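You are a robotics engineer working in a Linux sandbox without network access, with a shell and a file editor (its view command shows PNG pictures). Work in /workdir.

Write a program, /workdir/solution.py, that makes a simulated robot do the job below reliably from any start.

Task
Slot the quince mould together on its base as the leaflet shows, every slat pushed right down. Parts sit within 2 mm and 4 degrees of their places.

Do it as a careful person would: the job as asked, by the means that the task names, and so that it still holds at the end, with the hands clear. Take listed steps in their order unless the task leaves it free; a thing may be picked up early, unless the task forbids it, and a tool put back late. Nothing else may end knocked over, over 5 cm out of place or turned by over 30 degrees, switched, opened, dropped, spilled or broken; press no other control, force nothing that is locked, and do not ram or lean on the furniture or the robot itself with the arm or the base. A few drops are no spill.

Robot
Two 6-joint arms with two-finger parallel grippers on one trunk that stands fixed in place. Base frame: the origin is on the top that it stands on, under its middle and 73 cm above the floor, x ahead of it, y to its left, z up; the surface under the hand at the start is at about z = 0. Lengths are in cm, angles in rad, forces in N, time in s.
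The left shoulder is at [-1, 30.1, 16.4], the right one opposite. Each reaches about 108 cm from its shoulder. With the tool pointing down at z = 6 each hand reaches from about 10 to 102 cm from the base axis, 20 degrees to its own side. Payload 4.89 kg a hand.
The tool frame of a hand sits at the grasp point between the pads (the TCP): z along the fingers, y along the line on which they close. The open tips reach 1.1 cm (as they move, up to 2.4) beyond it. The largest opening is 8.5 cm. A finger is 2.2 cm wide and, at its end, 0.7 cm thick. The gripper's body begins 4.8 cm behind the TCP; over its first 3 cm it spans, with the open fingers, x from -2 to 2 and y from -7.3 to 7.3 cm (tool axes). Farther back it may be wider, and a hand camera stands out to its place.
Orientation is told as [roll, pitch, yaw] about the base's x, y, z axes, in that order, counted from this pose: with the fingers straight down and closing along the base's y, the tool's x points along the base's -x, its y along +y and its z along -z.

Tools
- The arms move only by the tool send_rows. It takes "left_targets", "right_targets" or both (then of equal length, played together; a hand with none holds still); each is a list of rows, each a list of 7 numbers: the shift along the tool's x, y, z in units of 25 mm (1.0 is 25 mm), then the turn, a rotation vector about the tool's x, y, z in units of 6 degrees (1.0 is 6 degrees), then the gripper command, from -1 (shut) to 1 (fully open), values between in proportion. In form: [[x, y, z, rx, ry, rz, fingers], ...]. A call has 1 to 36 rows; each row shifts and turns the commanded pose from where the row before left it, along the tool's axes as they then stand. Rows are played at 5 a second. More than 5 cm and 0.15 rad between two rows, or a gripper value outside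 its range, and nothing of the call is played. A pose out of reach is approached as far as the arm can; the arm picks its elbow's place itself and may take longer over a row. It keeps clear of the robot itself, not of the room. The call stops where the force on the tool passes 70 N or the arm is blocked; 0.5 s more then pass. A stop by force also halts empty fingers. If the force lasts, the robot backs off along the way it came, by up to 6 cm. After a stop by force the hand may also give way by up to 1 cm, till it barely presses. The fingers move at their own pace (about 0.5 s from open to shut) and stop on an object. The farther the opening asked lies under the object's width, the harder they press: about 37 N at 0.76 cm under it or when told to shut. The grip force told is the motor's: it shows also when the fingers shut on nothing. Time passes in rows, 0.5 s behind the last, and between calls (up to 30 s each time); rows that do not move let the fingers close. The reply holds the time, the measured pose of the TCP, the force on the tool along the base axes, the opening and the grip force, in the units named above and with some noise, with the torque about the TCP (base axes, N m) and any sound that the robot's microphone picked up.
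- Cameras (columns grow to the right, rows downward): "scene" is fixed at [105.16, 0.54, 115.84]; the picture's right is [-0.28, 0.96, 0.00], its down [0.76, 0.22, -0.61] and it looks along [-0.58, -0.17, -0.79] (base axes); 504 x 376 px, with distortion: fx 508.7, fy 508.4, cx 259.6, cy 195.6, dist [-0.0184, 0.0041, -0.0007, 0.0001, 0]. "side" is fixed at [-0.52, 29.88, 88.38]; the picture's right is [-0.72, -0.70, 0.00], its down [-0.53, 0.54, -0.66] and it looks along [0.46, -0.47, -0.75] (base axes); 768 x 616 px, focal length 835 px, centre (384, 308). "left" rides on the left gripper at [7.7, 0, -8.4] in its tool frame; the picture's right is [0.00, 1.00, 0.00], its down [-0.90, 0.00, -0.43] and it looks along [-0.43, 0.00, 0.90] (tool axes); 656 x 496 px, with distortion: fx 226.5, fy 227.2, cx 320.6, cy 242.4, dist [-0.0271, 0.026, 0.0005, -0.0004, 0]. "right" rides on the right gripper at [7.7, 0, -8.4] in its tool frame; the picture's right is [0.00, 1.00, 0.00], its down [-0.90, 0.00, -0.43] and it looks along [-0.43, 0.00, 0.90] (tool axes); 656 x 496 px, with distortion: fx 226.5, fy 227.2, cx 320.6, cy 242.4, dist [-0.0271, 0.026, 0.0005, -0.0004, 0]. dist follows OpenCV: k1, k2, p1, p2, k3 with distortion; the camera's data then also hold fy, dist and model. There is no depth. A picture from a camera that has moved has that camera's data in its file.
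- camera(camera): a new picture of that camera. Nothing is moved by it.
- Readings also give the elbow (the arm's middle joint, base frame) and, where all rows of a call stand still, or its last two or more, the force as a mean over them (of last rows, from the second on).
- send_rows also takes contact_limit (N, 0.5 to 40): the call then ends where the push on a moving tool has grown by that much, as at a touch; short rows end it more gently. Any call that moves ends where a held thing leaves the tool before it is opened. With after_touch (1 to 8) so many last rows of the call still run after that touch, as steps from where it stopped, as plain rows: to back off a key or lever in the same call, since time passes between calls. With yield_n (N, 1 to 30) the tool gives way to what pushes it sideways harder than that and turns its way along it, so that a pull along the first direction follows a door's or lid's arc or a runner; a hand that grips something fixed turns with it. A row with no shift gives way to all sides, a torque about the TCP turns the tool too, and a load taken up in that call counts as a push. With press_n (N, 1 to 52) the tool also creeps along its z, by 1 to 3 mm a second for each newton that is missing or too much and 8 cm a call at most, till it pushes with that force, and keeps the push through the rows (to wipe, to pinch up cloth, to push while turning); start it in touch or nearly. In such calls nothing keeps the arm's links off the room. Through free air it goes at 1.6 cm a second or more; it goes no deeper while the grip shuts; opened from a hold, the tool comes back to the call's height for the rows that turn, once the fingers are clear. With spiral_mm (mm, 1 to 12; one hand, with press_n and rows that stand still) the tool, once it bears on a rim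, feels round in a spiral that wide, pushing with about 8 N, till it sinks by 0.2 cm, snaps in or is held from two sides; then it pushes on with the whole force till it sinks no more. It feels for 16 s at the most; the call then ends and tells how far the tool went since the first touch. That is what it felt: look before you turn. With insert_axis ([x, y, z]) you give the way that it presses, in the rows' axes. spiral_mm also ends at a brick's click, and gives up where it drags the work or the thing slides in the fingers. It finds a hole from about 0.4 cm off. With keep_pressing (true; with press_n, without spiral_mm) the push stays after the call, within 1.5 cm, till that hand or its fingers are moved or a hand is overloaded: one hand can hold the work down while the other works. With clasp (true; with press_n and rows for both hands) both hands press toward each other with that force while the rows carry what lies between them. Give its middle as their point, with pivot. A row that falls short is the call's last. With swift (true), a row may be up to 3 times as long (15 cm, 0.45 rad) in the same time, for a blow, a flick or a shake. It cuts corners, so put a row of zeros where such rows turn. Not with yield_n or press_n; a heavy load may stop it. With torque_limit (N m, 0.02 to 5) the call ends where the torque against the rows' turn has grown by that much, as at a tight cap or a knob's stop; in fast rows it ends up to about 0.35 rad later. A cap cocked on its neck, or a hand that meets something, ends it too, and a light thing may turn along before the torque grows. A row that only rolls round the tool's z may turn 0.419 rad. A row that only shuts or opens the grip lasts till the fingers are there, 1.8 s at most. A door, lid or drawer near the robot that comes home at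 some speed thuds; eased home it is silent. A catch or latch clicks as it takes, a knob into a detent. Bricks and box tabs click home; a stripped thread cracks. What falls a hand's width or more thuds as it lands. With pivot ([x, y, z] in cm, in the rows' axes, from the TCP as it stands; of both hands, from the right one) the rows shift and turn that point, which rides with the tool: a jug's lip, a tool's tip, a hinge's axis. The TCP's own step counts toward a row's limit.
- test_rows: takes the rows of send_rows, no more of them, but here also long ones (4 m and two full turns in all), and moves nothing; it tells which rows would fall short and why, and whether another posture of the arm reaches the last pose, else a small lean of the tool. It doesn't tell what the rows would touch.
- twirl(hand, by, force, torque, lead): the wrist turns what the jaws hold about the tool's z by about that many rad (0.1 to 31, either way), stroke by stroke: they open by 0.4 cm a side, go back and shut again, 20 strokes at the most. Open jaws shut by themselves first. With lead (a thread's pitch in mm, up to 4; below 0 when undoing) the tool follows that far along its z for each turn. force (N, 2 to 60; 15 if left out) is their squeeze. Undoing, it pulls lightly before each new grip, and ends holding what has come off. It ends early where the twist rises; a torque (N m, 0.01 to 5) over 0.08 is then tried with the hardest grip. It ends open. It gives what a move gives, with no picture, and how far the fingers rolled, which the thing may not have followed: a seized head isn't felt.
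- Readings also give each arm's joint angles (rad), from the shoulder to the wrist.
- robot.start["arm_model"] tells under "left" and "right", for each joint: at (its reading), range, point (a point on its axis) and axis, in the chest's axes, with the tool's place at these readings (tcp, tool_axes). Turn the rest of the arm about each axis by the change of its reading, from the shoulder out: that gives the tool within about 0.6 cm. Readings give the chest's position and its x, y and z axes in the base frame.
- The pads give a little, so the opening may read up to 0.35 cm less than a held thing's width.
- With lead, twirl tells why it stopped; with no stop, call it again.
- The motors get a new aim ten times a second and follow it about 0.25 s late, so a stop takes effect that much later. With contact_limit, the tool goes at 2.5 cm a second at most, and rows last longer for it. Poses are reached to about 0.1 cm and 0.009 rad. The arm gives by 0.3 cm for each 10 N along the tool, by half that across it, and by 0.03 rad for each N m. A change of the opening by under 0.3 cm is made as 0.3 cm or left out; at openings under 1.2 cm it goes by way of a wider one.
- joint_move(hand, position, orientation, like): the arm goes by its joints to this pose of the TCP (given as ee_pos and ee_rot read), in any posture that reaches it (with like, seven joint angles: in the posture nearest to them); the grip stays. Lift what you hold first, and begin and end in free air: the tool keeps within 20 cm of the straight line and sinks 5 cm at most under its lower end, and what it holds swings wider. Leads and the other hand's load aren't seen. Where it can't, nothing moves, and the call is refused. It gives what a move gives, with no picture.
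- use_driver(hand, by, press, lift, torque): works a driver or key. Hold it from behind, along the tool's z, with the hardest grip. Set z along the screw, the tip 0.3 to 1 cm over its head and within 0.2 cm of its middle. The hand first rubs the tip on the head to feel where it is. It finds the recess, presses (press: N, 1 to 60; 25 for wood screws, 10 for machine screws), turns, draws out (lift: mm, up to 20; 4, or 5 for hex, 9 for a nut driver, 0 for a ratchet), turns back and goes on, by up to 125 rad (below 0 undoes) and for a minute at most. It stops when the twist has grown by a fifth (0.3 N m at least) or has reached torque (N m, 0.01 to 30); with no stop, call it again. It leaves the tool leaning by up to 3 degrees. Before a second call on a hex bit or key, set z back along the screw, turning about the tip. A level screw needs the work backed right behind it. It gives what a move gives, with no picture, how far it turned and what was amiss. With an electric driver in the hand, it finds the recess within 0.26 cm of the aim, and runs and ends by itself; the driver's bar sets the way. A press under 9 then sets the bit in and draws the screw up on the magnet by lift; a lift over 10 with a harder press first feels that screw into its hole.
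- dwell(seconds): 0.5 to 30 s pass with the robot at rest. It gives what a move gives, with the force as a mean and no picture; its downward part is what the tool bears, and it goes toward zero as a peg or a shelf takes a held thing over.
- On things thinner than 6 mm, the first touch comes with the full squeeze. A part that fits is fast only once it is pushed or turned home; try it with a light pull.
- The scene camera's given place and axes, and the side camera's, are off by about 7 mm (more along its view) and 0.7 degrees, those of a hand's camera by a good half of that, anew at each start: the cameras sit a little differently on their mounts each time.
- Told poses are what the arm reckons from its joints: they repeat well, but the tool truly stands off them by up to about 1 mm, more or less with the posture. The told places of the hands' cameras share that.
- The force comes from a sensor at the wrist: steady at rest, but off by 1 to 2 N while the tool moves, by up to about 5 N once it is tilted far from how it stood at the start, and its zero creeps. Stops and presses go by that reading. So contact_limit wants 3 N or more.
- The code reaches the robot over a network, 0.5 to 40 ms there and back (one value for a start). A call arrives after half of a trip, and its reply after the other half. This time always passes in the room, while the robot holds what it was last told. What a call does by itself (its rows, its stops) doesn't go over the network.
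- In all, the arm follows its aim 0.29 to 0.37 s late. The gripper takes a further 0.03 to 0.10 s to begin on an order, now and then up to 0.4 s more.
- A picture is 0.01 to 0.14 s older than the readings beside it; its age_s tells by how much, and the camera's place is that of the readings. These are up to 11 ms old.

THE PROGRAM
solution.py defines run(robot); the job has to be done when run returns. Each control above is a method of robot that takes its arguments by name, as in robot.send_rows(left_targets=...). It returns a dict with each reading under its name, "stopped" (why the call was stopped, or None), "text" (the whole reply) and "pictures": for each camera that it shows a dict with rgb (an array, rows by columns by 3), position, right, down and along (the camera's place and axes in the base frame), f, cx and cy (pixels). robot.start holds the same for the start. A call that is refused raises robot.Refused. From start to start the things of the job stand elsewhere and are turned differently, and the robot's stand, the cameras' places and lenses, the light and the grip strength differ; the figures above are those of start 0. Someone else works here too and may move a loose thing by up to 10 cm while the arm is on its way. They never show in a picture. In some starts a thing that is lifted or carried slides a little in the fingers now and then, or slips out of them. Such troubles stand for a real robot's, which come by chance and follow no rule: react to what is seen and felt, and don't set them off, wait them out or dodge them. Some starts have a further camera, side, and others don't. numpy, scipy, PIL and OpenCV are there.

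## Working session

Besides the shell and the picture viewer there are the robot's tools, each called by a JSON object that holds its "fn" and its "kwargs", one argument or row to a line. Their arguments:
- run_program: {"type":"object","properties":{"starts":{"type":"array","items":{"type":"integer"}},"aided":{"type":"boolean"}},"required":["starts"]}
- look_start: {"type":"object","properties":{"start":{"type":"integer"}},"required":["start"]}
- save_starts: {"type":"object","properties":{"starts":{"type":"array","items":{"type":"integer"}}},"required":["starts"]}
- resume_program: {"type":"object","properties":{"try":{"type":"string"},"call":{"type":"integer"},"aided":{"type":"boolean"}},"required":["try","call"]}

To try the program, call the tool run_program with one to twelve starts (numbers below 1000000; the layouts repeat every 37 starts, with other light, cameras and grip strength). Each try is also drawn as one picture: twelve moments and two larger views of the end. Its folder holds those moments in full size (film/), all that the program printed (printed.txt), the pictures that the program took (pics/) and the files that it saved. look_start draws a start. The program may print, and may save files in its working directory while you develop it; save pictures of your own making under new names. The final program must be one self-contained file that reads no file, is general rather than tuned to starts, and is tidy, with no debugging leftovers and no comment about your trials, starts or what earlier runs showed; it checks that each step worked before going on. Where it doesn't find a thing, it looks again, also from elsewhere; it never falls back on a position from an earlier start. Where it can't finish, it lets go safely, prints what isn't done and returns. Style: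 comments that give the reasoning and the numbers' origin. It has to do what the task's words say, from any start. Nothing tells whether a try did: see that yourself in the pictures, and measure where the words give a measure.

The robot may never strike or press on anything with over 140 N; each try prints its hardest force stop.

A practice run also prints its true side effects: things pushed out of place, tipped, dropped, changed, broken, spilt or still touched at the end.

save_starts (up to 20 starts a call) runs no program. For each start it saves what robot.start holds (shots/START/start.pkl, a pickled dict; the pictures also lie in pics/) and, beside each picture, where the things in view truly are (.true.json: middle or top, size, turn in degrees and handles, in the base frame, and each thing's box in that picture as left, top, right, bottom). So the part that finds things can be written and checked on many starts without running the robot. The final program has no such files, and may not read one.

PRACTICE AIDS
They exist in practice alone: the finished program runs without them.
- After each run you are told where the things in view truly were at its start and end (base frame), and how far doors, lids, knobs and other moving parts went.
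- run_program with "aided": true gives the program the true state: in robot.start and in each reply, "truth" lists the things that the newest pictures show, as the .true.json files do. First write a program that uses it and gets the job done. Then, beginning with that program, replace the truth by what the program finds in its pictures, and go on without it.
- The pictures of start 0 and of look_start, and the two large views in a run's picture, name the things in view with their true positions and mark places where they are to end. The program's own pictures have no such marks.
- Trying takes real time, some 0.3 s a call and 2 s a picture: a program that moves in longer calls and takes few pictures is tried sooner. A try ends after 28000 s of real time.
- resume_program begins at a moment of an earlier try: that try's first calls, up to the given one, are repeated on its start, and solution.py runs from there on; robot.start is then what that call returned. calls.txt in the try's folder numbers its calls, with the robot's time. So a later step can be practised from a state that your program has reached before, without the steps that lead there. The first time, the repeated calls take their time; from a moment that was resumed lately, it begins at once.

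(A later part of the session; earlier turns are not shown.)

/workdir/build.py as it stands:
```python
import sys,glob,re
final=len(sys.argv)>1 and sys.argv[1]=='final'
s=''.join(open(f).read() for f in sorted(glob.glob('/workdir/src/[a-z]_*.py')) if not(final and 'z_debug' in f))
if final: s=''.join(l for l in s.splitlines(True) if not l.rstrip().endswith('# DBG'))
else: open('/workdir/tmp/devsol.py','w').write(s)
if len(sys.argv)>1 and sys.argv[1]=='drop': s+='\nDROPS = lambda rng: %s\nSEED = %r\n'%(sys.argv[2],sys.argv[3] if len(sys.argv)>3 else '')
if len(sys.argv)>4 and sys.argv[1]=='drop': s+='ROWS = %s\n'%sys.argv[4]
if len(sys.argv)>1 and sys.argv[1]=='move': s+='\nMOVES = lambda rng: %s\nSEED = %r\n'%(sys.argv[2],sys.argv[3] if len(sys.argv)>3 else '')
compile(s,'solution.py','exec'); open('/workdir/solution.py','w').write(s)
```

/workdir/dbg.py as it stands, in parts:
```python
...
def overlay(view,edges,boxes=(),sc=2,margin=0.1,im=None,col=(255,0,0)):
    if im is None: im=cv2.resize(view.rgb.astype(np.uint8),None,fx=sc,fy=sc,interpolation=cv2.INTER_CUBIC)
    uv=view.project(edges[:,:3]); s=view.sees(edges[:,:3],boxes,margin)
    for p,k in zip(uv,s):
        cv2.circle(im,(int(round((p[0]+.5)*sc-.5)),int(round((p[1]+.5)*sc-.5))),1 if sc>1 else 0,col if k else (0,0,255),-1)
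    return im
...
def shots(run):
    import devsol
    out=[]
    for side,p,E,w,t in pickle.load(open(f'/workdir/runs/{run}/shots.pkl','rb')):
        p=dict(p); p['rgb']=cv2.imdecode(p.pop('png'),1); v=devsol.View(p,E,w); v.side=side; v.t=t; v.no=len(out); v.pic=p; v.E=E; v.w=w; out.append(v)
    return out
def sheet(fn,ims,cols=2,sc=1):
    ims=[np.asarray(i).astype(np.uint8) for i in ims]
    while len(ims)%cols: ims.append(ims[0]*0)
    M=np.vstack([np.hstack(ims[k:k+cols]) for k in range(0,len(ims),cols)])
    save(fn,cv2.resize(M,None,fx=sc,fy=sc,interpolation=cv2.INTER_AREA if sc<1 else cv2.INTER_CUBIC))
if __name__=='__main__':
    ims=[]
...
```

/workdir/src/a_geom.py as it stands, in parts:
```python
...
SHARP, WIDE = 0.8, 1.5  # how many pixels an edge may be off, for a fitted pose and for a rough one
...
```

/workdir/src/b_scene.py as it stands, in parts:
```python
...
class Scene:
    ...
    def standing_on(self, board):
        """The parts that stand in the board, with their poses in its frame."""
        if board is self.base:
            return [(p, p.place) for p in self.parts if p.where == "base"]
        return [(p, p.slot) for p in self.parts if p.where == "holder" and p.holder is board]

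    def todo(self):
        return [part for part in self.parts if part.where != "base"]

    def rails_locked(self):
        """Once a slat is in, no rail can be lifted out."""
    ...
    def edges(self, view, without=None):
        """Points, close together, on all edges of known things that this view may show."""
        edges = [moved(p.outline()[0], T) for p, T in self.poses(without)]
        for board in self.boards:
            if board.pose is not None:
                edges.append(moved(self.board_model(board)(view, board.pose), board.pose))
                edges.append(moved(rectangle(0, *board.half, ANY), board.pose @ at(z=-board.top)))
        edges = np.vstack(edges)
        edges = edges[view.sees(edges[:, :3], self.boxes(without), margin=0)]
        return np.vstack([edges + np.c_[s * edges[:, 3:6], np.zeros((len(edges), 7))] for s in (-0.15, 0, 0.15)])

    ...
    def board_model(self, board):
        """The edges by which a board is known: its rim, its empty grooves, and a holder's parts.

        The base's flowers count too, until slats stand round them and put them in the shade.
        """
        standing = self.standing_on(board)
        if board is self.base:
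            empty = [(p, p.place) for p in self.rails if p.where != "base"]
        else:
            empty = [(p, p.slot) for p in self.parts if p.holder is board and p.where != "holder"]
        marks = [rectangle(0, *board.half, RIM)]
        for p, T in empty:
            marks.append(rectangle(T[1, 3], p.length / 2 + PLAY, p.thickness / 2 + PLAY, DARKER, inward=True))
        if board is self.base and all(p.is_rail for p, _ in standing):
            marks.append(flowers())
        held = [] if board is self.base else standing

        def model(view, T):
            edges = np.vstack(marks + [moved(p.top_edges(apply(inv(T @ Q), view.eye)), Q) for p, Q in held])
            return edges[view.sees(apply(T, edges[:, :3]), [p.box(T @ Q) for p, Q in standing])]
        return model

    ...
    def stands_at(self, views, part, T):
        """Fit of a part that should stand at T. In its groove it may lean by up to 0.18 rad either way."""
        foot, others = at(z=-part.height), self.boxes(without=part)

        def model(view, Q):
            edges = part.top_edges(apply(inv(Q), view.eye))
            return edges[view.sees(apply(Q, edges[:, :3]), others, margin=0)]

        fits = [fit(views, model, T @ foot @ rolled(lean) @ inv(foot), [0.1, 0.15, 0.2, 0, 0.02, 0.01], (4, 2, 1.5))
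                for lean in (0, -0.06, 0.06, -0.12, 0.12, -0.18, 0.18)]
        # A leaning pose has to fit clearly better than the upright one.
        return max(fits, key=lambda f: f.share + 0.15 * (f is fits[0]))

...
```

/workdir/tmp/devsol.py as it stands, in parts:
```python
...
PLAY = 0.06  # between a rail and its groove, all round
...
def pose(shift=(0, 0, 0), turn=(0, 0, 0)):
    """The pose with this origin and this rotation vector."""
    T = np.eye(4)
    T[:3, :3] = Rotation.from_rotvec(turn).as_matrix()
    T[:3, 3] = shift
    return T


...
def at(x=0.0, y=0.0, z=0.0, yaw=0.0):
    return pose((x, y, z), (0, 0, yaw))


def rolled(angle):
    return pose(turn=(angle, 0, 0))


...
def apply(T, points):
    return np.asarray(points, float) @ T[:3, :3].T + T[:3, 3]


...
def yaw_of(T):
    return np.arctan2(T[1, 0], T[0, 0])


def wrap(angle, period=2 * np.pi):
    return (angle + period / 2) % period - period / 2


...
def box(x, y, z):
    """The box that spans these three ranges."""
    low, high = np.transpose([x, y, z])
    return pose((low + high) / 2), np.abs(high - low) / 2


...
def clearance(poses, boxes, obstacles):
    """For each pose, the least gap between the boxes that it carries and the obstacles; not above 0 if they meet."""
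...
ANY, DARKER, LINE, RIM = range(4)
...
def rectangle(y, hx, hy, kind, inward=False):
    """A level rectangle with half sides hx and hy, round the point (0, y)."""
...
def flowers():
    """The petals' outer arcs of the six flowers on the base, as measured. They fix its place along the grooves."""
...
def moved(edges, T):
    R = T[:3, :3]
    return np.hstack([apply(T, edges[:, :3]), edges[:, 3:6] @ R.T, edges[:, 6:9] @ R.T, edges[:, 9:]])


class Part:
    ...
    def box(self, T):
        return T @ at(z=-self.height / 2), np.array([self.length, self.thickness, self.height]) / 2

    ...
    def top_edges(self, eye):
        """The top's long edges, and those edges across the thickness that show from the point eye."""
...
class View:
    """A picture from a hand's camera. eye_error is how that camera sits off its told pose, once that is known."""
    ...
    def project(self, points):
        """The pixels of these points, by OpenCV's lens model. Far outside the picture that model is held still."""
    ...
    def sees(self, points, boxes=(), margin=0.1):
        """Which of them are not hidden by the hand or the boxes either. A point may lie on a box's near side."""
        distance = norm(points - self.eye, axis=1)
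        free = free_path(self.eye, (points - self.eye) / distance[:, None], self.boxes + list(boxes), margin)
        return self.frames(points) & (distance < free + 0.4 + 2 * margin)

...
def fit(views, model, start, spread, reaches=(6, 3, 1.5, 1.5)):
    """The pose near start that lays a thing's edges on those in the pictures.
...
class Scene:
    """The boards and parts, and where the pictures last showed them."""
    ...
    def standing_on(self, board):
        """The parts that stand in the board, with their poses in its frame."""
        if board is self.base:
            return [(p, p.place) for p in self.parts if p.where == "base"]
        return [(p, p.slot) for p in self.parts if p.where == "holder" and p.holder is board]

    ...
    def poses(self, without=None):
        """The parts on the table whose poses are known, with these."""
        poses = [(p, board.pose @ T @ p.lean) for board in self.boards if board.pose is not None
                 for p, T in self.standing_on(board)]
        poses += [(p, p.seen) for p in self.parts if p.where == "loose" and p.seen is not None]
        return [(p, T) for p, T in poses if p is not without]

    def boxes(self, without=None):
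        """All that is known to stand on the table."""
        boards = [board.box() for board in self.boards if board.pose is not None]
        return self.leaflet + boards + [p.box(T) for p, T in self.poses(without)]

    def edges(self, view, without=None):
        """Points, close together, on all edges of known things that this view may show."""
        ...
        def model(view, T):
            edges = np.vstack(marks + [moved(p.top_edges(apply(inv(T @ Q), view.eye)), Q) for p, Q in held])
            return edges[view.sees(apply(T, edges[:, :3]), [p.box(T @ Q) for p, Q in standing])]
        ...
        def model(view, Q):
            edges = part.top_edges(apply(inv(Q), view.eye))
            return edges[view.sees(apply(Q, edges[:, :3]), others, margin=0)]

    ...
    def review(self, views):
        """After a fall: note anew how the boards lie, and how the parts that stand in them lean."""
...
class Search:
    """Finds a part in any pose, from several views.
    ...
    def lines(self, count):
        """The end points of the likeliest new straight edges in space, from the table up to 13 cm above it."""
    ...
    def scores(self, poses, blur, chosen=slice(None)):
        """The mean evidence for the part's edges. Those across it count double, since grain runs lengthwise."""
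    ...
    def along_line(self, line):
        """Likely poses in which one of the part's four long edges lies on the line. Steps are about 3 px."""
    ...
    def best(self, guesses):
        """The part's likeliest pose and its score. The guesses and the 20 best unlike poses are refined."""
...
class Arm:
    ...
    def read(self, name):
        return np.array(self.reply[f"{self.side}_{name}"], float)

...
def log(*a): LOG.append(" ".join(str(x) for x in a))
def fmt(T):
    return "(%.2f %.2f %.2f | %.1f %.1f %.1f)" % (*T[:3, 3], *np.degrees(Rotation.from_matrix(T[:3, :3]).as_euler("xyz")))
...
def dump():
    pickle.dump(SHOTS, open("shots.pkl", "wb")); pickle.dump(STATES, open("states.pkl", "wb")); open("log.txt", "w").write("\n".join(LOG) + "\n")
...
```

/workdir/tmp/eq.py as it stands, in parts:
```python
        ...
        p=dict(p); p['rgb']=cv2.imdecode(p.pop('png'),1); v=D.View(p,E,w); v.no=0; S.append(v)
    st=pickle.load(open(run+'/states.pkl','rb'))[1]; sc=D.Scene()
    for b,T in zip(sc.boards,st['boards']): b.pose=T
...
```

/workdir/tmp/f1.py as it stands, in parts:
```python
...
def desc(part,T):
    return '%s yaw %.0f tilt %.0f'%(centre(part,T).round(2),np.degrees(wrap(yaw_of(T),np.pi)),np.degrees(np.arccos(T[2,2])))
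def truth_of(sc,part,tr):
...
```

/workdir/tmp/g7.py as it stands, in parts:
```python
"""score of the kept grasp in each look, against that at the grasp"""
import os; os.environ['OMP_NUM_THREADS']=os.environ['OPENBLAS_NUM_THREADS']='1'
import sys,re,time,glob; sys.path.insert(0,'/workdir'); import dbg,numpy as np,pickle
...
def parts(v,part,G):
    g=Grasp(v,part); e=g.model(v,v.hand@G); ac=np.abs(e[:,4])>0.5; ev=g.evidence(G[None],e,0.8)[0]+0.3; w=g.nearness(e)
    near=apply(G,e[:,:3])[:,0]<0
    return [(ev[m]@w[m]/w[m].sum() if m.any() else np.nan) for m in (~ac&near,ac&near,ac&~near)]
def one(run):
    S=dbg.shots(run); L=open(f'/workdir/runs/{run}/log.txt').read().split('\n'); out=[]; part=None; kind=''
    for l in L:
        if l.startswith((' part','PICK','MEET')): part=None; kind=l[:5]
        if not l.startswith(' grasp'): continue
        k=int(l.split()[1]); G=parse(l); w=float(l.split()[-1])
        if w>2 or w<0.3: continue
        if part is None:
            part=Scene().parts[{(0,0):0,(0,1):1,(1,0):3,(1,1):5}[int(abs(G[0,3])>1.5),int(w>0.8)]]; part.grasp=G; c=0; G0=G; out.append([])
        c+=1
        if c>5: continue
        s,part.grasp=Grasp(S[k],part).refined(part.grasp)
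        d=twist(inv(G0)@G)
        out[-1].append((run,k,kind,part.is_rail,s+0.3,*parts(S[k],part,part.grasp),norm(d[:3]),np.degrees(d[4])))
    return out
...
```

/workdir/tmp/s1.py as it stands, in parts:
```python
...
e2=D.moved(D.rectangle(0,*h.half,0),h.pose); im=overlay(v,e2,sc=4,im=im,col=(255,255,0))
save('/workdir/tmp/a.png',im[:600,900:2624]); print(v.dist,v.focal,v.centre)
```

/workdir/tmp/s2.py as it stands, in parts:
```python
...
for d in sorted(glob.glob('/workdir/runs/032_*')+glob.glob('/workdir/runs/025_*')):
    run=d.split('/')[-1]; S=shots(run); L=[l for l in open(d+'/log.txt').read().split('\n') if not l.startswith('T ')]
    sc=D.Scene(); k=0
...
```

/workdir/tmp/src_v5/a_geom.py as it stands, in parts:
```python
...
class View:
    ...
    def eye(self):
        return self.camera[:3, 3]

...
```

```bash
cd /workdir && cat > tmp/bench.py <<'E'
# replay every search of the aided runs; usage: bench.py NAME [run:j ...]
import sys,re,time,ast,glob,os,resource; sys.path.insert(0,'/workdir'); sys.path.insert(0,'/workdir/tmp')
os.environ['OMP_NUM_THREADS']=os.environ['OPENBLAS_NUM_THREADS']='1'
from dbg import *
import devsol as D
from devsol import *
def load(run,j=0):
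    st=pickle.load(open(f'/workdir/runs/{run}/states.pkl','rb'))[j]
    raw=pickle.load(open(f'/workdir/runs/{run}/shots.pkl','rb')); views=[]
    for k in range(st['shot'],st['shot']+st.get('n',5)):
        side,p,E,w,t=raw[k]; p=dict(p); p['rgb']=cv2.imdecode(p.pop('png'),1); v=View(p,E,w); v.no=k; views.append(v)
    sc=Scene()
    for b,T in zip(sc.boards,st['boards']): b.pose=T
    for p,w,s in zip(sc.parts,st['where'],st.get('seen',[None]*7)): p.where=w; p.seen=s
    sc.boards=[b for b in sc.boards if b.pose is not None]; sc.review(views)
    tr=[]
    for l in open(f'/workdir/runs/{run}/log.txt'):
        if l.startswith('T ') and views[0].no<=int(l.split()[1])<=views[-1].no:
            tr+=[q for q in ast.literal_eval(l[l.index('['):]) if q not in tr]
    return sc,views,sc.parts[st['part']],tr
def centre(part,T): return (T@at(z=-part.height/2))[:3,3]
def desc(part,T): return '%s yaw %.0f tilt %.0f'%(centre(part,T).round(1),np.degrees(wrap(yaw_of(T),np.pi)),np.degrees(np.arccos(T[2,2])))
def truth_of(sc,part,tr):
    kind=' '.join(part.name.split()[-2:]); known=[b[0][:3,3] for b in sc.boxes(without=part)]
    c=[q for q in tr if q[0]==kind and min(norm(k-q[1]) for k in known)>1]
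    return max(c,key=lambda q:min(norm(k-q[1]) for k in known)) if c else None
def good(part,T,q): return bool(q and norm(centre(part,T)-q[1])<0.4 and abs(np.degrees(np.arccos(T[2,2]))-q[3])<7)
def one(a):
    cv2.setNumThreads(1); run,j=a.split(':'); j=int(j)
    try: sc,views,part,tr=load(run,j)
    except Exception as e: return dict(a=a,line=f'ERR {a} {e!r}')
    t=time.time(); s=Search(sc,views,part)
    T,score=s.best([B@Q@at(z=h) for B,Q in ((sc.base.pose,part.place),(part.holder.pose,part.slot)) for h in (0,0.5)]); q=truth_of(sc,part,tr)
    P,Q=s.all; ok=np.array([good(part,p,q) for p in P]); mid=np.mean([v.eye for v in views],0)
    others=[p.box(U) for p,U in sc.poses(part)]
    gap=clearance(P,[part.box(np.eye(4))],others)
    far=np.array([not q or norm(centre(part,p)-q[1])>2.5 for p in P])
    d=norm(mid[:2]-q[1][:2]) if q else 99
    line=('ok  ' if good(part,T,q) else 'BAD ')+f"{a} {part.name} {desc(part,T)} s {score:.3f} true {max([*Q[ok],-1]):.3f} far {max([*Q[far],-1]):.3f} gap {gap[Q.argmax()]:.1f} dist {d:.0f} {q[1:] if q else None} {time.time()-t:.0f}s {resource.getrusage(0).ru_maxrss//1000}M"
    return dict(a=a,line=line,P=P,Q=Q,ok=ok,gap=gap,far=far,q=q,d=d,name=part.name)
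def cases():
    out=[]
    for r in sorted(glob.glob('/workdir/runs/0[23]*')):
        if os.path.exists(r+'/states.pkl') and '\nT ' in open(r+'/log.txt').read():
            n=len(pickle.load(open(r+'/states.pkl','rb')))
            out+=[f'{os.path.basename(r)}:{j}' for j in range(n) if j<10 or j%4==0]
    return out
if __name__=='__main__':
    import multiprocessing as mp
    R=[]
    with mp.Pool(2,maxtasksperchild=1) as pool:
        for r in pool.imap(one,sys.argv[2:] or cases()): print(r['line'],flush=True); R.append(r)
    pickle.dump(R,open(f'/workdir/tmp/bench_{sys.argv[1]}.pkl','wb'))
E
python3 build.py && python3 build.py final && python3 -c "
import sys; sys.path.insert(0,'tmp'); import bench; print(len(bench.cases()))"; (python3 tmp/bench.py base > tmp/bench_base.txt 2>&1 &) ; sleep 120; cat tmp/bench_base.txt
```

```text
105
ok  021_start0:0 middle rail [32.9  6.3  1.4] yaw 3 tilt 59 s 0.107 true 0.107 far 0.018 gap 1.9 dist 5 ([32.8, 6.4, 1.5], 3.0, 59) 27s 526M
ok  021_start0:1 middle rail [32.4  6.3  1.2] yaw 2 tilt 67 s 0.121 true 0.121 far 0.011 gap 2.0 dist 4 ([32.4, 6.5, 1.2], 3.0, 67) 27s 545M
BAD 021_start0:2 middle rail [32.6 13.5  3.2] yaw 1 tilt 75 s 0.010 true -1.000 far 0.010 gap -1.5 dist 4 ([32.3, 6.6, 0.8], 3.0, 78) 28s 566M
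ok  021_start0:3 middle rail [32.3  6.5  0.7] yaw 3 tilt 79 s 0.111 true 0.111 far 0.012 gap 1.9 dist 10 ([32.3, 6.6, 0.8], 3.0, 78) 28s 538M
ok  021_start0:4 middle rail [32.3  6.5  0.7] yaw 2 tilt 78 s 0.136 true 0.136 far 0.013 gap 2.0 dist 3 ([32.3, 6.6, 0.8], 3.0, 78) 28s 573M
ok  021_start0:5 middle rail [29.9  6.5  0.2] yaw 3 tilt 90 s 0.144 true 0.144 far 0.009 gap 1.9 dist 3 ([29.9, 6.5, 0.3], 3.0, 90) 26s 540M
ok  021_start0:6 middle rail [25.1  6.3  0.2] yaw 3 tilt 90 s 0.171 true 0.171 far -0.016 gap 2.0 dist 3 ([25.1, 6.3, 0.3], 3.0, 90) 25s 540M
```

```bash
cd /workdir && sleep 575; wc -l tmp/bench_base.txt
```

```text
39 tmp/bench_base.txt
```

```bash
cd /workdir && sleep 570; wc -l tmp/bench_base.txt
```

```text
62 tmp/bench_base.txt
```

```bash
cd /workdir && while pgrep -f bench.py >/dev/null; do sleep 5; done; grep -v ^ok tmp/bench_base.txt | cut -c1-190; echo; grep ^ok tmp/bench_base.txt | sed -E 's/.* s ([-0-9.]+) .*gap ([-0-9.]+).*/\1(\2)/' | sort -n | tr '\n' ' '
```

```text
Still running in the background as job /tmp/bash_jobs.1000/8b9645b9303a (pid 11908).
```

```bash
cd /workdir && kill -- -$(cat /tmp/bash_jobs.1000/8b9645b9303a/pid); for i in $(seq 110); do [ -f tmp/bench_base.pkl ] && break; sleep 5; done; wc -l tmp/bench_base.txt; grep -v ^ok tmp/bench_base.txt | cut -c1-190; echo; grep ^ok tmp/bench_base.txt | sed -E 's/.* s ([-0-9.]+) .*gap ([-0-9.]+).*/\1(\2)/' | sort -n | tr '\n' ' '
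```

```text
105 tmp/bench_base.txt
BAD 021_start0:2 middle rail [32.6 13.5  3.2] yaw 1 tilt 75 s 0.010 true -1.000 far 0.010 gap -1.5 dist 4 ([32.3, 6.6, 0.8], 3.0, 78) 28s 566M
BAD 030_start13:1 second side rail [38.9 -7.4  4.5] yaw -88 tilt 10 s 0.101 true 0.086 far 0.101 gap 10.6 dist 9 ([26.7, -8.0, 4.5], -88.0, 14) 26s 489M
BAD 030_start14:2 middle rail [65.9 19.7  2.1] yaw 89 tilt 48 s 0.028 true -1.000 far 0.028 gap 36.2 dist 23 ([32.8, -6.5, 4.5], -87.0, 12) 23s 485M
BAD 034_start74:3 first thin slat [ 36.7 -11.2   2.9] yaw -88 tilt 83 s 0.038 true -1.000 far 0.038 gap -0.7 dist 7 ([31.1, -24.8, 0.3], 1.0, 90) 16s 477M
BAD 034_start74:4 first thin slat [34.5 -6.2  4.7] yaw -88 tilt 172 s 0.043 true -1.000 far 0.043 gap -0.6 dist 14 ([31.1, -24.8, 0.3], 1.0, 90) 16s 488M
BAD 034_start74:6 first thin slat [ 38.3 -12.4   5.8] yaw -86 tilt 141 s 0.050 true -1.000 far 0.050 gap -0.1 dist 3 ([31.1, -24.8, 0.3], 1.0, 90) 16s 473M
BAD 034_start74:7 first thin slat [ 32.7 -11.9   4.5] yaw -89 tilt 145 s 0.055 true -1.000 far 0.055 gap 0.1 dist 6 ([30.0, -24.8, 0.3], 1.0, 90) 16s 482M
BAD 034_start74:8 first thin slat [34.2 -5.8  4.6] yaw -90 tilt 172 s 0.054 true -1.000 far 0.054 gap -0.6 dist 13 ([30.0, -24.8, 0.3], 1.0, 90) 16s 487M
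BAD 034_start74:9 first thin slat [ 34.3 -11.6   4.6] yaw -89 tilt 172 s 0.060 true -1.000 far 0.060 gap -0.6 dist 7 ([30.0, -24.8, 0.3], 1.0, 90) 16s 498M
BAD 034_start75:1 first thin slat [34.8 -9.9  4.7] yaw -82 tilt 173 s 0.029 true 0.027 far 0.029 gap -0.6 dist 12 ([32.7, -29.5, 3.8], 11.0, 35) 16s 482M
BAD 034_start75:3 first thin slat [ 32.9 -37.4   3. ] yaw 15 tilt 1 s 0.054 true -1.000 far 0.054 gap -0.7 dist 6 ([31.1, -30.9, 2.1], 15.0, 90) 16s 514M
BAD 034_start76:1 middle rail [32.7  7.1  2.5] yaw 0 tilt 67 s 0.070 true 0.062 far -0.005 gap 1.4 dist 10 ([32.8, 7.3, 2.8], 0.0, 75) 27s 543M

0.044(3.7) 0.048(3.7) 0.051(3.7) 0.056(20.1) 0.060(3.6) 0.070(6.3) 0.071(0.1) 0.079(8.4) 0.080(20.7) 0.080(4.0) 0.082(-0.0) 0.084(8.4) 0.085(0.4) 0.088(-0.9) 0.089(-0.0) 0.092(-2.4) 0.095(2.8) 0.096(-0.3) 0.096(13.3) 0.097(1.2) 0.101(1.1) 0.101(2.7) 0.102(4.5) 0.103(-2.3) 0.103(2.0) 0.103(7.8) 0.104(1.1) 0.105(1.1) 0.105(2.7) 0.105(4.8) 0.106(1.1) 0.107(1.9) 0.107(4.5) 0.109(-0.2) 0.111(1.9) 0.111(2.9) 0.112(18.1) 0.113(1.1) 0.114(-1.5) 0.116(6.2) 0.117(2.8) 0.119(-1.2) 0.120(1.0) 0.121(2.0) 0.122(-0.0) 0.122(2.0) 0.126(-0.0) 0.128(0.9) 0.129(0.7) 0.129(25.2) 0.131(0.2) 0.131(1.2) 0.134(-0.0) 0.134(0.3) 0.134(0.7) 0.136(0.3) 0.136(2.0) 0.138(0.1) 0.140(-0.1) 0.140(-0.1) 0.142(-0.1) 0.142(1.9) 0.142(2.6) 0.143(-0.3) 0.143(0.4) 0.143(1.4) 0.144(1.9) 0.144(2.1) 0.146(1.2) 0.147(0.0) 0.147(0.5) 0.149(5.0) 0.157(2.6) 0.164(11.0) 0.167(0.6) 0.170(-0.1) 0.171(2.0) 0.172(0.3) 0.174(2.1) 0.176(6.9) 0.179(2.2) 0.184(2.9) 0.188(4.5) 0.188(5.2) 0.202(-0.0) 0.203(1.2) 0.216(2.9) 0.216(5.1) 0.221(6.8) 0.231(8.0) 0.244(2.3) 0.246(2.9) 0.265(25.1) 
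```

```bash
cd /workdir && cat > tmp/v1.py <<'E'
from bench import *
run,j=sys.argv[1].split(':'); sc,views,part,tr=load(run,int(j))
r=[r for r in pickle.load(open('/workdir/tmp/bench_base.pkl','rb')) if r['a']==sys.argv[1]][0]
T=r['P'][r['Q'].argmax()]; s=Search(sc,views,part); ims=[]
print([(p.name,fmt(p.lean)) for p in sc.parts if p.where in('base','holder')], tr)
for v in [views[int(k)] for k in sys.argv[2].split(',')]:
    e=sc.edges(v,part); im=overlay(v,e[::2],sc=2,col=(0,255,0),margin=-9); im=overlay(v,moved(s.model(v,T),T),im=im,margin=-9)
    c=(v.project(centre(part,T)[None])[0]*2).astype(int); c=np.clip(c,[330,230],[1312-330,992-230])
    raw=cv2.resize(v.rgb.astype(np.uint8),None,fx=2,fy=2,interpolation=cv2.INTER_CUBIC)
    ims+=[x[c[1]-230:c[1]+230,c[0]-330:c[0]+330] for x in (raw,im)]
sheet('/workdir/tmp/a.png',ims,2,1)
E
cd tmp && python3 v1.py 034_start74:9 1,3
```

```text
[('middle rail', '(-0.06 -0.02 -0.06 | -0.0 -0.0 0.0)'), ('first side rail', '(0.00 0.00 0.00 | 0.0 0.0 0.0)'), ('second side rail', '(-0.01 0.01 -0.00 | 0.0 0.3 0.3)'), ('second thin slat', '(-0.02 0.01 -0.04 | -0.0 0.3 -0.1)'), ('first end slat', '(0.01 -0.02 -0.08 | -0.0 0.3 -0.0)'), ('second end slat', '(0.01 0.08 0.00 | 0.0 0.2 0.0)')] [('mould base', [34.6, -9.1, 1.3], -89.0, 0), ('side rail', [40.2, -9.0, 4.5], -89.0, 0), ('middle rail', [34.6, -9.0, 4.5], -89.0, 0), ('side rail', [28.4, -9.1, 4.6], -89.0, 16), ('end slat', [34.3, -29.6, 3.1], 0.0, 0), ('thin slat', [30.0, -24.8, 0.3], 1.0, 90), ('thin slat', [34.4, -39.2, 3.1], 0.0, 0), ('end slat', [34.4, -44.0, 3.1], 0.0, 0), ('slat holder', [34.4, -36.8, 0.9], -90.0, 0), ('mould leaflet', [55.5, -10.0, 13.3], -90.0, 0), ('rail holder', [32.6, 16.4, 0.9], -90.0, 0)]
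```

View /workdir/tmp/a.png

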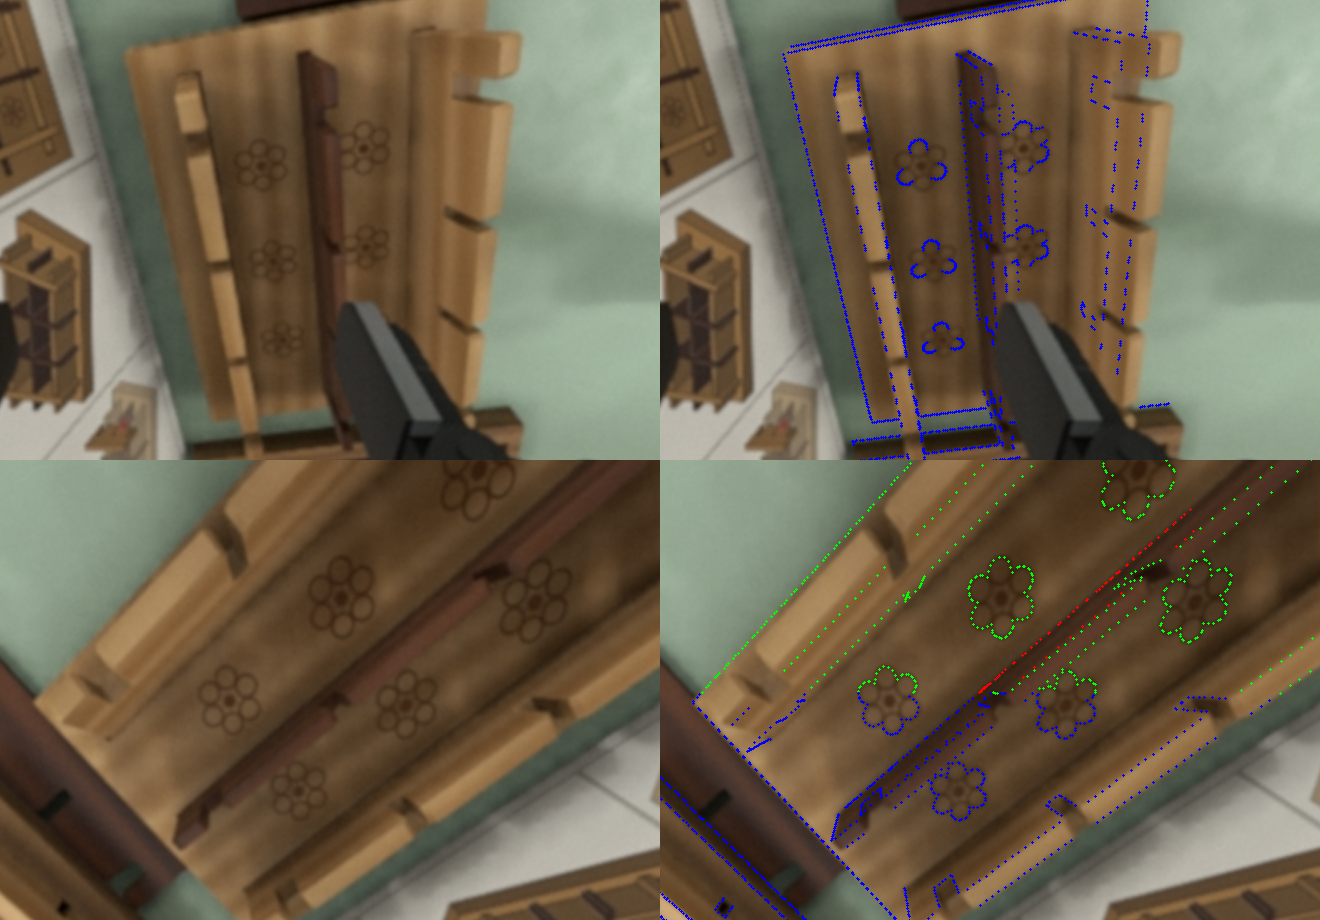

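```bash
cd /workdir/tmp && cat > v2.py <<'E'
from bench import *
for a in sys.argv[1:]:
    run,j=a.split(':'); sc,views,part,tr=load(run,int(j))
    print(a,[q for q in tr if 'rail' in q[0] and 'holder' not in q[0]][:3])
    for p,_ in sc.standing_on(sc.base):
        T=sc.base.pose@p.place; foot,others=at(z=-p.height),sc.boxes(without=p)
        def model(view,Q):
            e=p.top_edges(apply(inv(Q),view.eye)); return e[view.sees(apply(Q,e[:,:3]),others,margin=0)]
        out=[]
        for lean in np.arange(-0.3,0.31,0.06):
            f=fit(views,model,T@foot@rolled(lean)@inv(foot),[0.1,0.15,0.2,0,0.02,0.01],(4,2,1.5)); out.append('%.2f'%f.share)
        print('  ',p.name[:12].ljust(12),*out)
E
python3 v2.py 034_start74:3 034_start74:4 034_start74:7 034_start74:9 034_start75:1 034_start82:1 030_start13:1
```

```text
034_start74:3 [('side rail', [40.5, -8.8, 4.5], -88.0, 0), ('middle rail', [34.8, -8.9, 4.5], -88.0, 0), ('side rail', [28.8, -9.1, 4.5], -88.0, 13)]
   middle rail  0.21 0.17 0.16 0.25 0.61 0.73 0.74 0.24 0.21 0.16 0.13
   first side r 0.17 0.20 0.22 0.19 0.20 0.18 0.22 0.10 0.79 0.75 0.19
   second side  0.15 0.16 0.16 0.16 0.71 0.74 0.73 0.28 0.25 0.23 0.15
034_start74:4 [('side rail', [40.5, -8.8, 4.5], -88.0, 0), ('middle rail', [34.8, -8.9, 4.5], -88.0, 0), ('side rail', [28.8, -9.1, 4.5], -88.0, 13)]
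   middle rail  0.16 0.18 0.16 0.23 0.33 0.73 0.27 0.24 0.14 0.15 0.16
   first side r 0.14 0.11 0.11 0.13 0.17 0.22 0.20 0.18 0.67 0.67 0.08
   second side  0.09 0.13 0.13 0.23 0.73 0.83 0.83 0.18 0.18 0.20 0.17
034_start74:7 [('side rail', [40.2, -9.0, 4.5], -89.0, 0), ('middle rail', [34.6, -9.0, 4.5], -89.0, 0), ('side rail', [28.4, -9.1, 4.6], -89.0, 16)]
   middle rail  0.23 0.14 0.17 0.22 0.74 0.76 0.76 0.20 0.18 0.11 0.14
   first side r 0.13 0.19 0.18 0.15 0.13 0.21 0.20 0.23 0.80 0.76 0.73
   second side  0.12 0.17 0.15 0.18 0.80 0.79 0.78 0.34 0.21 0.22 0.19
034_start74:9 [('side rail', [40.2, -9.0, 4.5], -89.0, 0), ('middle rail', [34.6, -9.0, 4.5], -89.0, 0), ('side rail', [28.4, -9.1, 4.6], -89.0, 16)]
   middle rail  0.16 0.09 0.13 0.20 0.23 0.69 0.36 0.18 0.15 0.09 0.09
   first side r 0.10 0.08 0.08 0.12 0.12 0.14 0.20 0.24 0.16 0.69 0.70
   second side  0.10 0.17 0.17 0.30 0.74 0.79 0.80 0.14 0.20 0.19 0.11
034_start75:1 [('side rail', [39.5, -5.7, 4.5], -82.0, 0), ('middle rail', [33.9, -6.5, 4.5], -82.0, 0), ('side rail', [28.4, -7.3, 4.5], -82.0, 0)]
   middle rail  0.19 0.17 0.23 0.19 0.20 0.71 0.25 0.20 0.19 0.18 0.13
   first side r 0.15 0.20 0.21 0.16 0.15 0.82 0.23 0.03 0.11 0.06 0.04
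   second side  0.09 0.13 0.11 0.12 0.75 0.79 0.79 0.22 0.16 0.17 0.14
034_start82:1 [('side rail', [19.8, -5.8, 4.5], 53.0, 0), ('middle rail', [24.2, -9.2, 4.5], 53.0, 0), ('side rail', [28.6, -12.6, 4.5], 53.0, 0)]
   middle rail  0.24 0.21 0.25 0.26 0.16 0.81 0.18 0.25 0.21 0.17 0.15
   first side r 0.19 0.22 0.24 0.15 0.83 0.83 0.83 0.14 0.24 0.25 0.16
   second side  0.09 0.15 0.17 0.09 0.78 0.78 0.77 0.12 0.25 0.14 0.18
   first thin s 0.22 0.17 0.28 0.27 0.83 0.83 0.17 0.19 0.20 0.20 0.18
030_start13:1 [('side rail', [38.8, -7.5, 4.5], -88.0, 12), ('middle rail', [33.2, -7.7, 4.5], -88.0, 11), ('side rail', [26.7, -8.0, 4.5], -88.0, 14)]
```

```bash
cd /workdir && cp -r src tmp/src_v6 && cat > tmp/ed.py <<'E'
import sys; sys.path.insert(0,'tmp'); from sub import sub
sub('b_scene.py','''    def todo(self):''','''    def grooves(self, board):
        """The rim of each groove or slot in the board, with the part that goes there."""
        if board is self.base:
            homes = [(p, p.place) for p in self.rails]
        else:
            homes = [(p, p.slot) for p in self.parts if p.holder is board]
        return {p: rectangle(T[1, 3], p.length / 2 + PLAY, p.thickness / 2 + PLAY, DARKER, inward=True)
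                for p, T in homes}

    def todo(self):''')
sub('b_scene.py','''                edges.append(moved(self.board_model(board)(view, board.pose), board.pose))
                edges.append(moved(rectangle(0, *board.half, ANY), board.pose @ at(z=-board.top)))
''','''                rim = rectangle(0, *board.half, RIM)
                marks = [rim, moved(rim, at(z=-board.top)), *self.grooves(board).values()]
                edges.append(moved(np.vstack(marks + [flowers()] * (board is self.base)), board.pose))
''')
sub('b_scene.py','''        if board is self.base:
            empty = [(p, p.place) for p in self.rails if p.where != "base"]
        else:
            empty = [(p, p.slot) for p in self.parts if p.holder is board and p.where != "holder"]
        marks = [rectangle(0, *board.half, RIM)]
        for p, T in empty:
            marks.append(rectangle(T[1, 3], p.length / 2 + PLAY, p.thickness / 2 + PLAY, DARKER, inward=True))
''','''        marks = [rectangle(0, *board.half, RIM)]
        marks += [rim for p, rim in self.grooves(board).items() if p not in dict(standing)]
''')
sub('b_scene.py','''In its groove it may lean by up to 0.18 rad either way."""''','''In its groove it may lean by 0.18 rad, and a little more if knocked."""''')
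sub('b_scene.py','''(0, -0.06, 0.06, -0.12, 0.12, -0.18, 0.18)]''','''(0, -0.06, 0.06, -0.12, 0.12, -0.18, 0.18, -0.24, 0.24)]''')
E
python3 tmp/ed.py; grep -n "edge_maps\|\.maps" src/*.py
```

```text
src/a_geom.py:346:        self.maps = {}
src/a_geom.py:413:    def edge_maps(self, blur):
src/a_geom.py:415:        if blur not in self.maps:
src/a_geom.py:429:            self.maps[blur] = np.minimum(1, [cv2.GaussianBlur(m, (0, 0), blur) * blur * 2.5 for m in lines])
src/a_geom.py:430:        return self.maps[blur]
src/a_geom.py:443:        return self.edge_maps(blur)[k, pixel[:, 1], pixel[:, 0]]
src/c_find.py:30:        return {blur: np.where(wood, new * (view.edge_maps(blur) - PLAIN), -1) for blur in (SHARP, WIDE)}
```

```bash
cd /workdir && python3 - <<'E'
import sys; sys.path.insert(0,'tmp'); from sub import sub
sub('a_geom.py','''            self.maps[blur] = np.minimum(1, [cv2.GaussianBlur(m, (0, 0), blur) * blur * 2.5 for m in lines])
''','''            maps = [cv2.GaussianBlur(m, (0, 0), blur) * blur * 2.5 for m in lines]
            self.maps[blur] = np.minimum(1, maps).astype(np.float16)
''')
sub('a_geom.py','''[k, pixel[:, 1], pixel[:, 0]]

    def redness''','''[k, pixel[:, 1], pixel[:, 0]].astype(float)

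    def redness''')
E
python3 build.py && python3 build.py final && cd tmp && cat > v3.py <<'E'
from bench import *
for a in sys.argv[1:]:
    run,j=a.split(':'); sc,views,part,tr=load(run,int(j)); q=truth_of(sc,part,tr); s=Search(sc,views,part)
    print(a,q,s.worth[0][SHARP].dtype)
    c=[at(*q[1],np.radians(q[2]))@rolled(sg*np.radians(q[3]+f))@at(z=part.height/2) for sg in (1,-1) for f in (0,180)]
    P=np.array([fit(views,s.model,T,[0.5,0.5,0.5,0.2,0.1,0.1],(4,2.5,1.5)).pose for T in c]); Q=s.scores(P,SHARP); T=P[Q.argmax()]; print(' true',Q,desc(part,T))
    L=s.lines(100)
    for k,l in enumerate(L):
        m=apply(inv(T),l)
        if (np.abs(m[:,0])<part.length/2+0.7).all() and (np.abs(m[:,1])<1.0).all() and (m[:,2]<0.7).all() and (m[:,2]>-part.height-0.7).all():
            f=s.along_line(l); e=[norm(centre(part,F)-centre(part,T)) for F in f]
            print('  line',k,m[0].round(1),m[1].round(1),'best proposal off',round(min(e),2))
E
python3 v3.py 034_start74:3 034_start74:7 021_start0:2 034_start75:3 034_start75:1
```

```text
034_start74:3 ('thin slat', [31.1, -24.8, 0.3], 1.0, 90) float16
 true [0.049 0.144 0.144 0.049] [ 31.1 -24.7   0.1] yaw 1 tilt 91
  line 13 [-4.7 -0.4 -3.8] [-0.7 -0.5 -3.9] best proposal off 1.22
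  line 16 [ 5.9 -0.6 -1.1] [ 1.8 -0.3 -0.8] best proposal off 1.29
  line 20 [-7.6 -0.2 -4.3] [-7.6 -0.2 -0.1] best proposal off 7.51
  line 24 [-4.9 -0.4 -3.8] [-0.7 -0.2 -4.1] best proposal off 0.86
  line 25 [ 7.5 -0.3  0.1] [ 7.5 -0.2 -4.5] best proposal off 7.34
  line 28 [ 6.9 -0.3 -1.2] [ 3.5 -0.3 -0.9] best proposal off 1.08
  line 30 [ 7.2 -0.6 -0.1] [ 7.9  0.3 -4.4] best proposal off 6.54
  line 32 [ 7.2 -0.7 -0.1] [ 7.5 -0.3 -4.5] best proposal off 5.26
  line 43 [-3.4 -0.8 -3.8] [-0.9 -0.6 -3.9] best proposal off 0.52
  line 52 [ 1.   0.1 -4.2] [ 4.7 -0.1 -4.3] best proposal off 0.32
  line 55 [ 7.   0.  -1.2] [ 3.5 -0.3 -0.9] best proposal off 1.79
  line 68 [-7.5 -0.3 -4.3] [-7.4 -0.7 -0. ] best proposal off 7.52
  line 75 [-7.4 -0.5  0. ] [-4.4 -0.1  0.2] best proposal off 0.45
  line 80 [-7.5  0.3 -4.7] [-7.6 -0.  -0.2] best proposal off 7.27
  line 82 [-4.7 -0.5 -3.7] [-0.7  0.3 -4.2] best proposal off 0.52
  line 85 [-4.7  0.2 -4.1] [-0.9 -0.6 -3.8] best proposal off 3.27
  line 86 [ 2.   0.  -4.2] [ 4.9  0.3 -4.4] best proposal off 0.42
034_start74:7 ('thin slat', [30.0, -24.8, 0.3], 1.0, 90) float16
 true [0.031 0.138 0.138 0.031] [ 30.  -24.7   0.1] yaw 0 tilt 92
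  line 4 [ 6.8 -0.4 -1.1] [ 1.4 -0.3 -0.7] best proposal off 0.77
  line 7 [ 6.9 -0.3 -1.1] [ 1.3 -0.7 -0.8] best proposal off 1.01
  line 15 [-7.4 -0.5 -4.3] [-7.6 -0.2  0.1] best proposal off 7.33
  line 20 [-7.5 -0.1 -4.2] [-7.6 -0.2  0.1] best proposal off 7.5
  line 23 [ 7.5 -0.3  0.3] [ 7.8  0.1 -4.4] best proposal off 6.47
  line 25 [ 7.2  0.1 -1.1] [ 1.4 -0.3 -0.7] best proposal off 1.21
  line 29 [ 7.6 -0.1  0.4] [ 7.3 -0.6 -4.6] best proposal off 7.1
  line 30 [ 6.9 -0.2 -1. ] [ 2.2 -0.3 -0.8] best proposal off 1.11
  line 40 [-7.5  0.1 -4. ] [-7.6 -0.6  0.1] best proposal off 7.64
  line 48 [ 7.3 -0.5  0.2] [ 8.   0.4 -4.3] best proposal off 6.73
  line 50 [ 0.7 -0.1 -4.1] [ 4.7  0.  -4.3] best proposal off 0.41
  line 55 [ 7.8  0.2 -0.2] [ 7.5 -0.3 -4.6] best proposal off 7.45
  line 78 [ 0.5 -0.7 -2.1] [ 4.6 -0.8 -2.1] best proposal off 2.38
  line 87 [ 6.2 -0.7 -0.1] [ 1.5 -0.3 -0.1] best proposal off 0.09
  line 92 [6.5 0.1 0.1] [ 2.2 -0.1 -0. ] best proposal off 0.15
021_start0:2 ('middle rail', [32.3, 6.6, 0.8], 3.0, 78) float16
 true [ 0.126  0.025 -0.036  0.061] [32.3  6.5  0.7] yaw 2 tilt 78
  line 2 [-11.5   0.3  -0.3] [-11.5   0.4  -4.3] best proposal off 12.65
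  line 25 [-7.1  0.3 -5.2] [-9.9  0.4 -5.1] best proposal off 3.9
  line 28 [-11.5   0.2  -0.3] [-11.6   0.   -4.2] best proposal off 12.54
  line 48 [ 3.8  0.3 -1.4] [ 7.   0.4 -1.8] best proposal off 6.2
  line 68 [-11.3   0.7  -0.1] [-11.4   0.5  -5.2] best proposal off 11.84
  line 76 [ 7.7  0.1 -3.2] [ 3.8  0.3 -3.1] best proposal off 3.23
  line 77 [-1.1 -0.2 -1.1] [ 2.4  0.2 -1.3] best proposal off 1.39
  line 80 [-7.2  0.4 -0.5] [-3.8  0.7 -0.5] best proposal off 0.85
  line 88 [ 1.   0.7 -4.8] [-4.1  0.5 -4.6] best proposal off 3.98
  line 93 [ 3.6  0.7 -1.4] [ 8.5  0.2 -2. ] best proposal off 4.2
  line 94 [-7.2  0.1 -5.3] [-9.7  0.8 -4.8] best proposal off 17.07
  line 96 [-6.4  0.3 -4.6] [-11.   -0.2  -4.6] best proposal off 4.69
  line 98 [-2.5  0.4 -0.8] [ 2.2  0.8 -1. ] best proposal off 1.45
034_start75:3 ('thin slat', [31.1, -30.9, 2.1], 15.0, 90) float16
 true [0.019 0.065 0.065 0.019] [ 31.2 -30.9   2. ] yaw 15 tilt 89
  line 69 [-7.6 -0.3 -4.1] [-7.6 -0.  -0.5] best proposal off 5.84
  line 70 [ 3.  -0.1 -4.6] [ 0.4 -0.4 -4.5] best proposal off 3.95
034_start75:1 ('thin slat', [32.7, -29.5, 3.8], 11.0, 35) float16
 true [-0.042 -0.058  0.032  0.022] [ 32.8 -29.4   3.7] yaw 11 tilt 33
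  line 0 [ 7.3 -0.2  0.1] [-7.3 -0.2  0.4] best proposal off 0.24
  line 1 [ 7.2 -0.2  0.3] [-7.4 -0.2  0.1] best proposal off 0.25
  line 3 [ 7.  -0.2 -1.3] [-0.9 -0.2 -0.6] best proposal off 0.98
  line 5 [ 7.4 -0.2 -0.6] [-7.3 -0.2  0.4] best proposal off 0.16
  line 6 [ 7.7 -0.2 -2.3] [-8.  -0.3 -1.2] best proposal off 2.03
  line 7 [ 6.9 -0.3 -1.1] [-0.9 -0.3 -0.5] best proposal off 0.99
  line 9 [ 6.7 -0.1  0.3] [ 2.7 -0.2  0. ] best proposal off 0.24
  line 15 [ 5.6 -0.3 -4.7] [ 0.9 -0.3 -4.6] best proposal off 0.1
  line 16 [ 1.9 -0.3 -0. ] [ 7.4 -0.3 -0.2] best proposal off 0.2
  line 17 [ 7.6 -0.2 -1.8] [-7.5 -0.3 -0.1] best proposal off 1.23
  line 18 [ 5.  -0.3 -4.9] [ 0.4 -0.3 -4.9] best proposal off 0.39
  line 20 [ 7.4 -0.2 -0.6] [-7.4 -0.2  0.1] best proposal off 0.53
  line 21 [ 6.2 -0.2 -1.8] [ 1.9 -0.2 -2.1] best proposal off 2.03
  line 22 [ 7.8 -0.2 -2.8] [-8.  -0.3 -1.3] best proposal off 2.05
  line 27 [ 6.4 -0.2 -1.3] [ 1.8 -0.2 -2.4] best proposal off 2.01
  line 32 [ 0.   0.4 -3. ] [ 5.7  0.6 -3.7] best proposal off 1.58
  line 35 [ 7.8 -0.2 -2.9] [-7.9 -0.3 -1. ] best proposal off 2.08
  line 41 [-0.2 -0.3 -1.6] [ 4.9 -0.3 -1.9] best proposal off 1.99
  line 42 [ 6.  -0.2 -2.8] [ 2.4 -0.2 -0.9] best proposal off 1.46
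  line 47 [ 7.   0.5 -3.5] [ 1.2  0.5 -3.1] best proposal off 1.59
  line 49 [ 1.4 -0.2 -2.2] [ 4.8 -0.3 -2.3] best proposal off 2.15
  line 51 [ 6.9  0.6 -3.9] [ 0.9  0.7 -3.7] best proposal off 1.02
  line 53 [ 6.9  0.6 -3.9] [ 1.4  0.3 -2.5] best proposal off 2.02
  line 55 [ 7.5  0.3 -2.3] [-0.8  0.  -1.1] best proposal off 1.64
  line 56 [ 1.   0.4 -2. ] [ 7.   0.6 -2.8] best proposal off 1.74
  line 59 [ 7.   0.5 -3.6] [ 1.4  0.3 -2.5] best proposal off 2.08
  line 63 [ 5.  -0.4 -4.1] [ 0.4 -0.4 -4. ] best proposal off 0.49
  line 68 [ 7.   0.4 -3.2] [ 1.3  0.4 -2.7] best proposal off 2.05
  line 69 [-4.8 -0.5 -0.9] [-0.3 -0.6 -1.1] best proposal off 1.34
  line 70 [ 5.8 -0.2 -3.8] [ 1.4 -0.3 -3.4] best proposal off 1.29
  line 71 [ 0.7 -0.4 -0.4] [ 6.3 -0.4 -0.6] best proposal off 0.68
  line 83 [-4.8 -0.3 -3.7] [-1.9 -0.3 -3.9] best proposal off 0.57
  line 85 [ 1.6 -0.  -0.6] [ 7.2  0.2 -1.6] best proposal off 1.86
  line 88 [ 1.   0.4 -1.8] [ 7.1  0.4 -2.2] best proposal off 1.66
```

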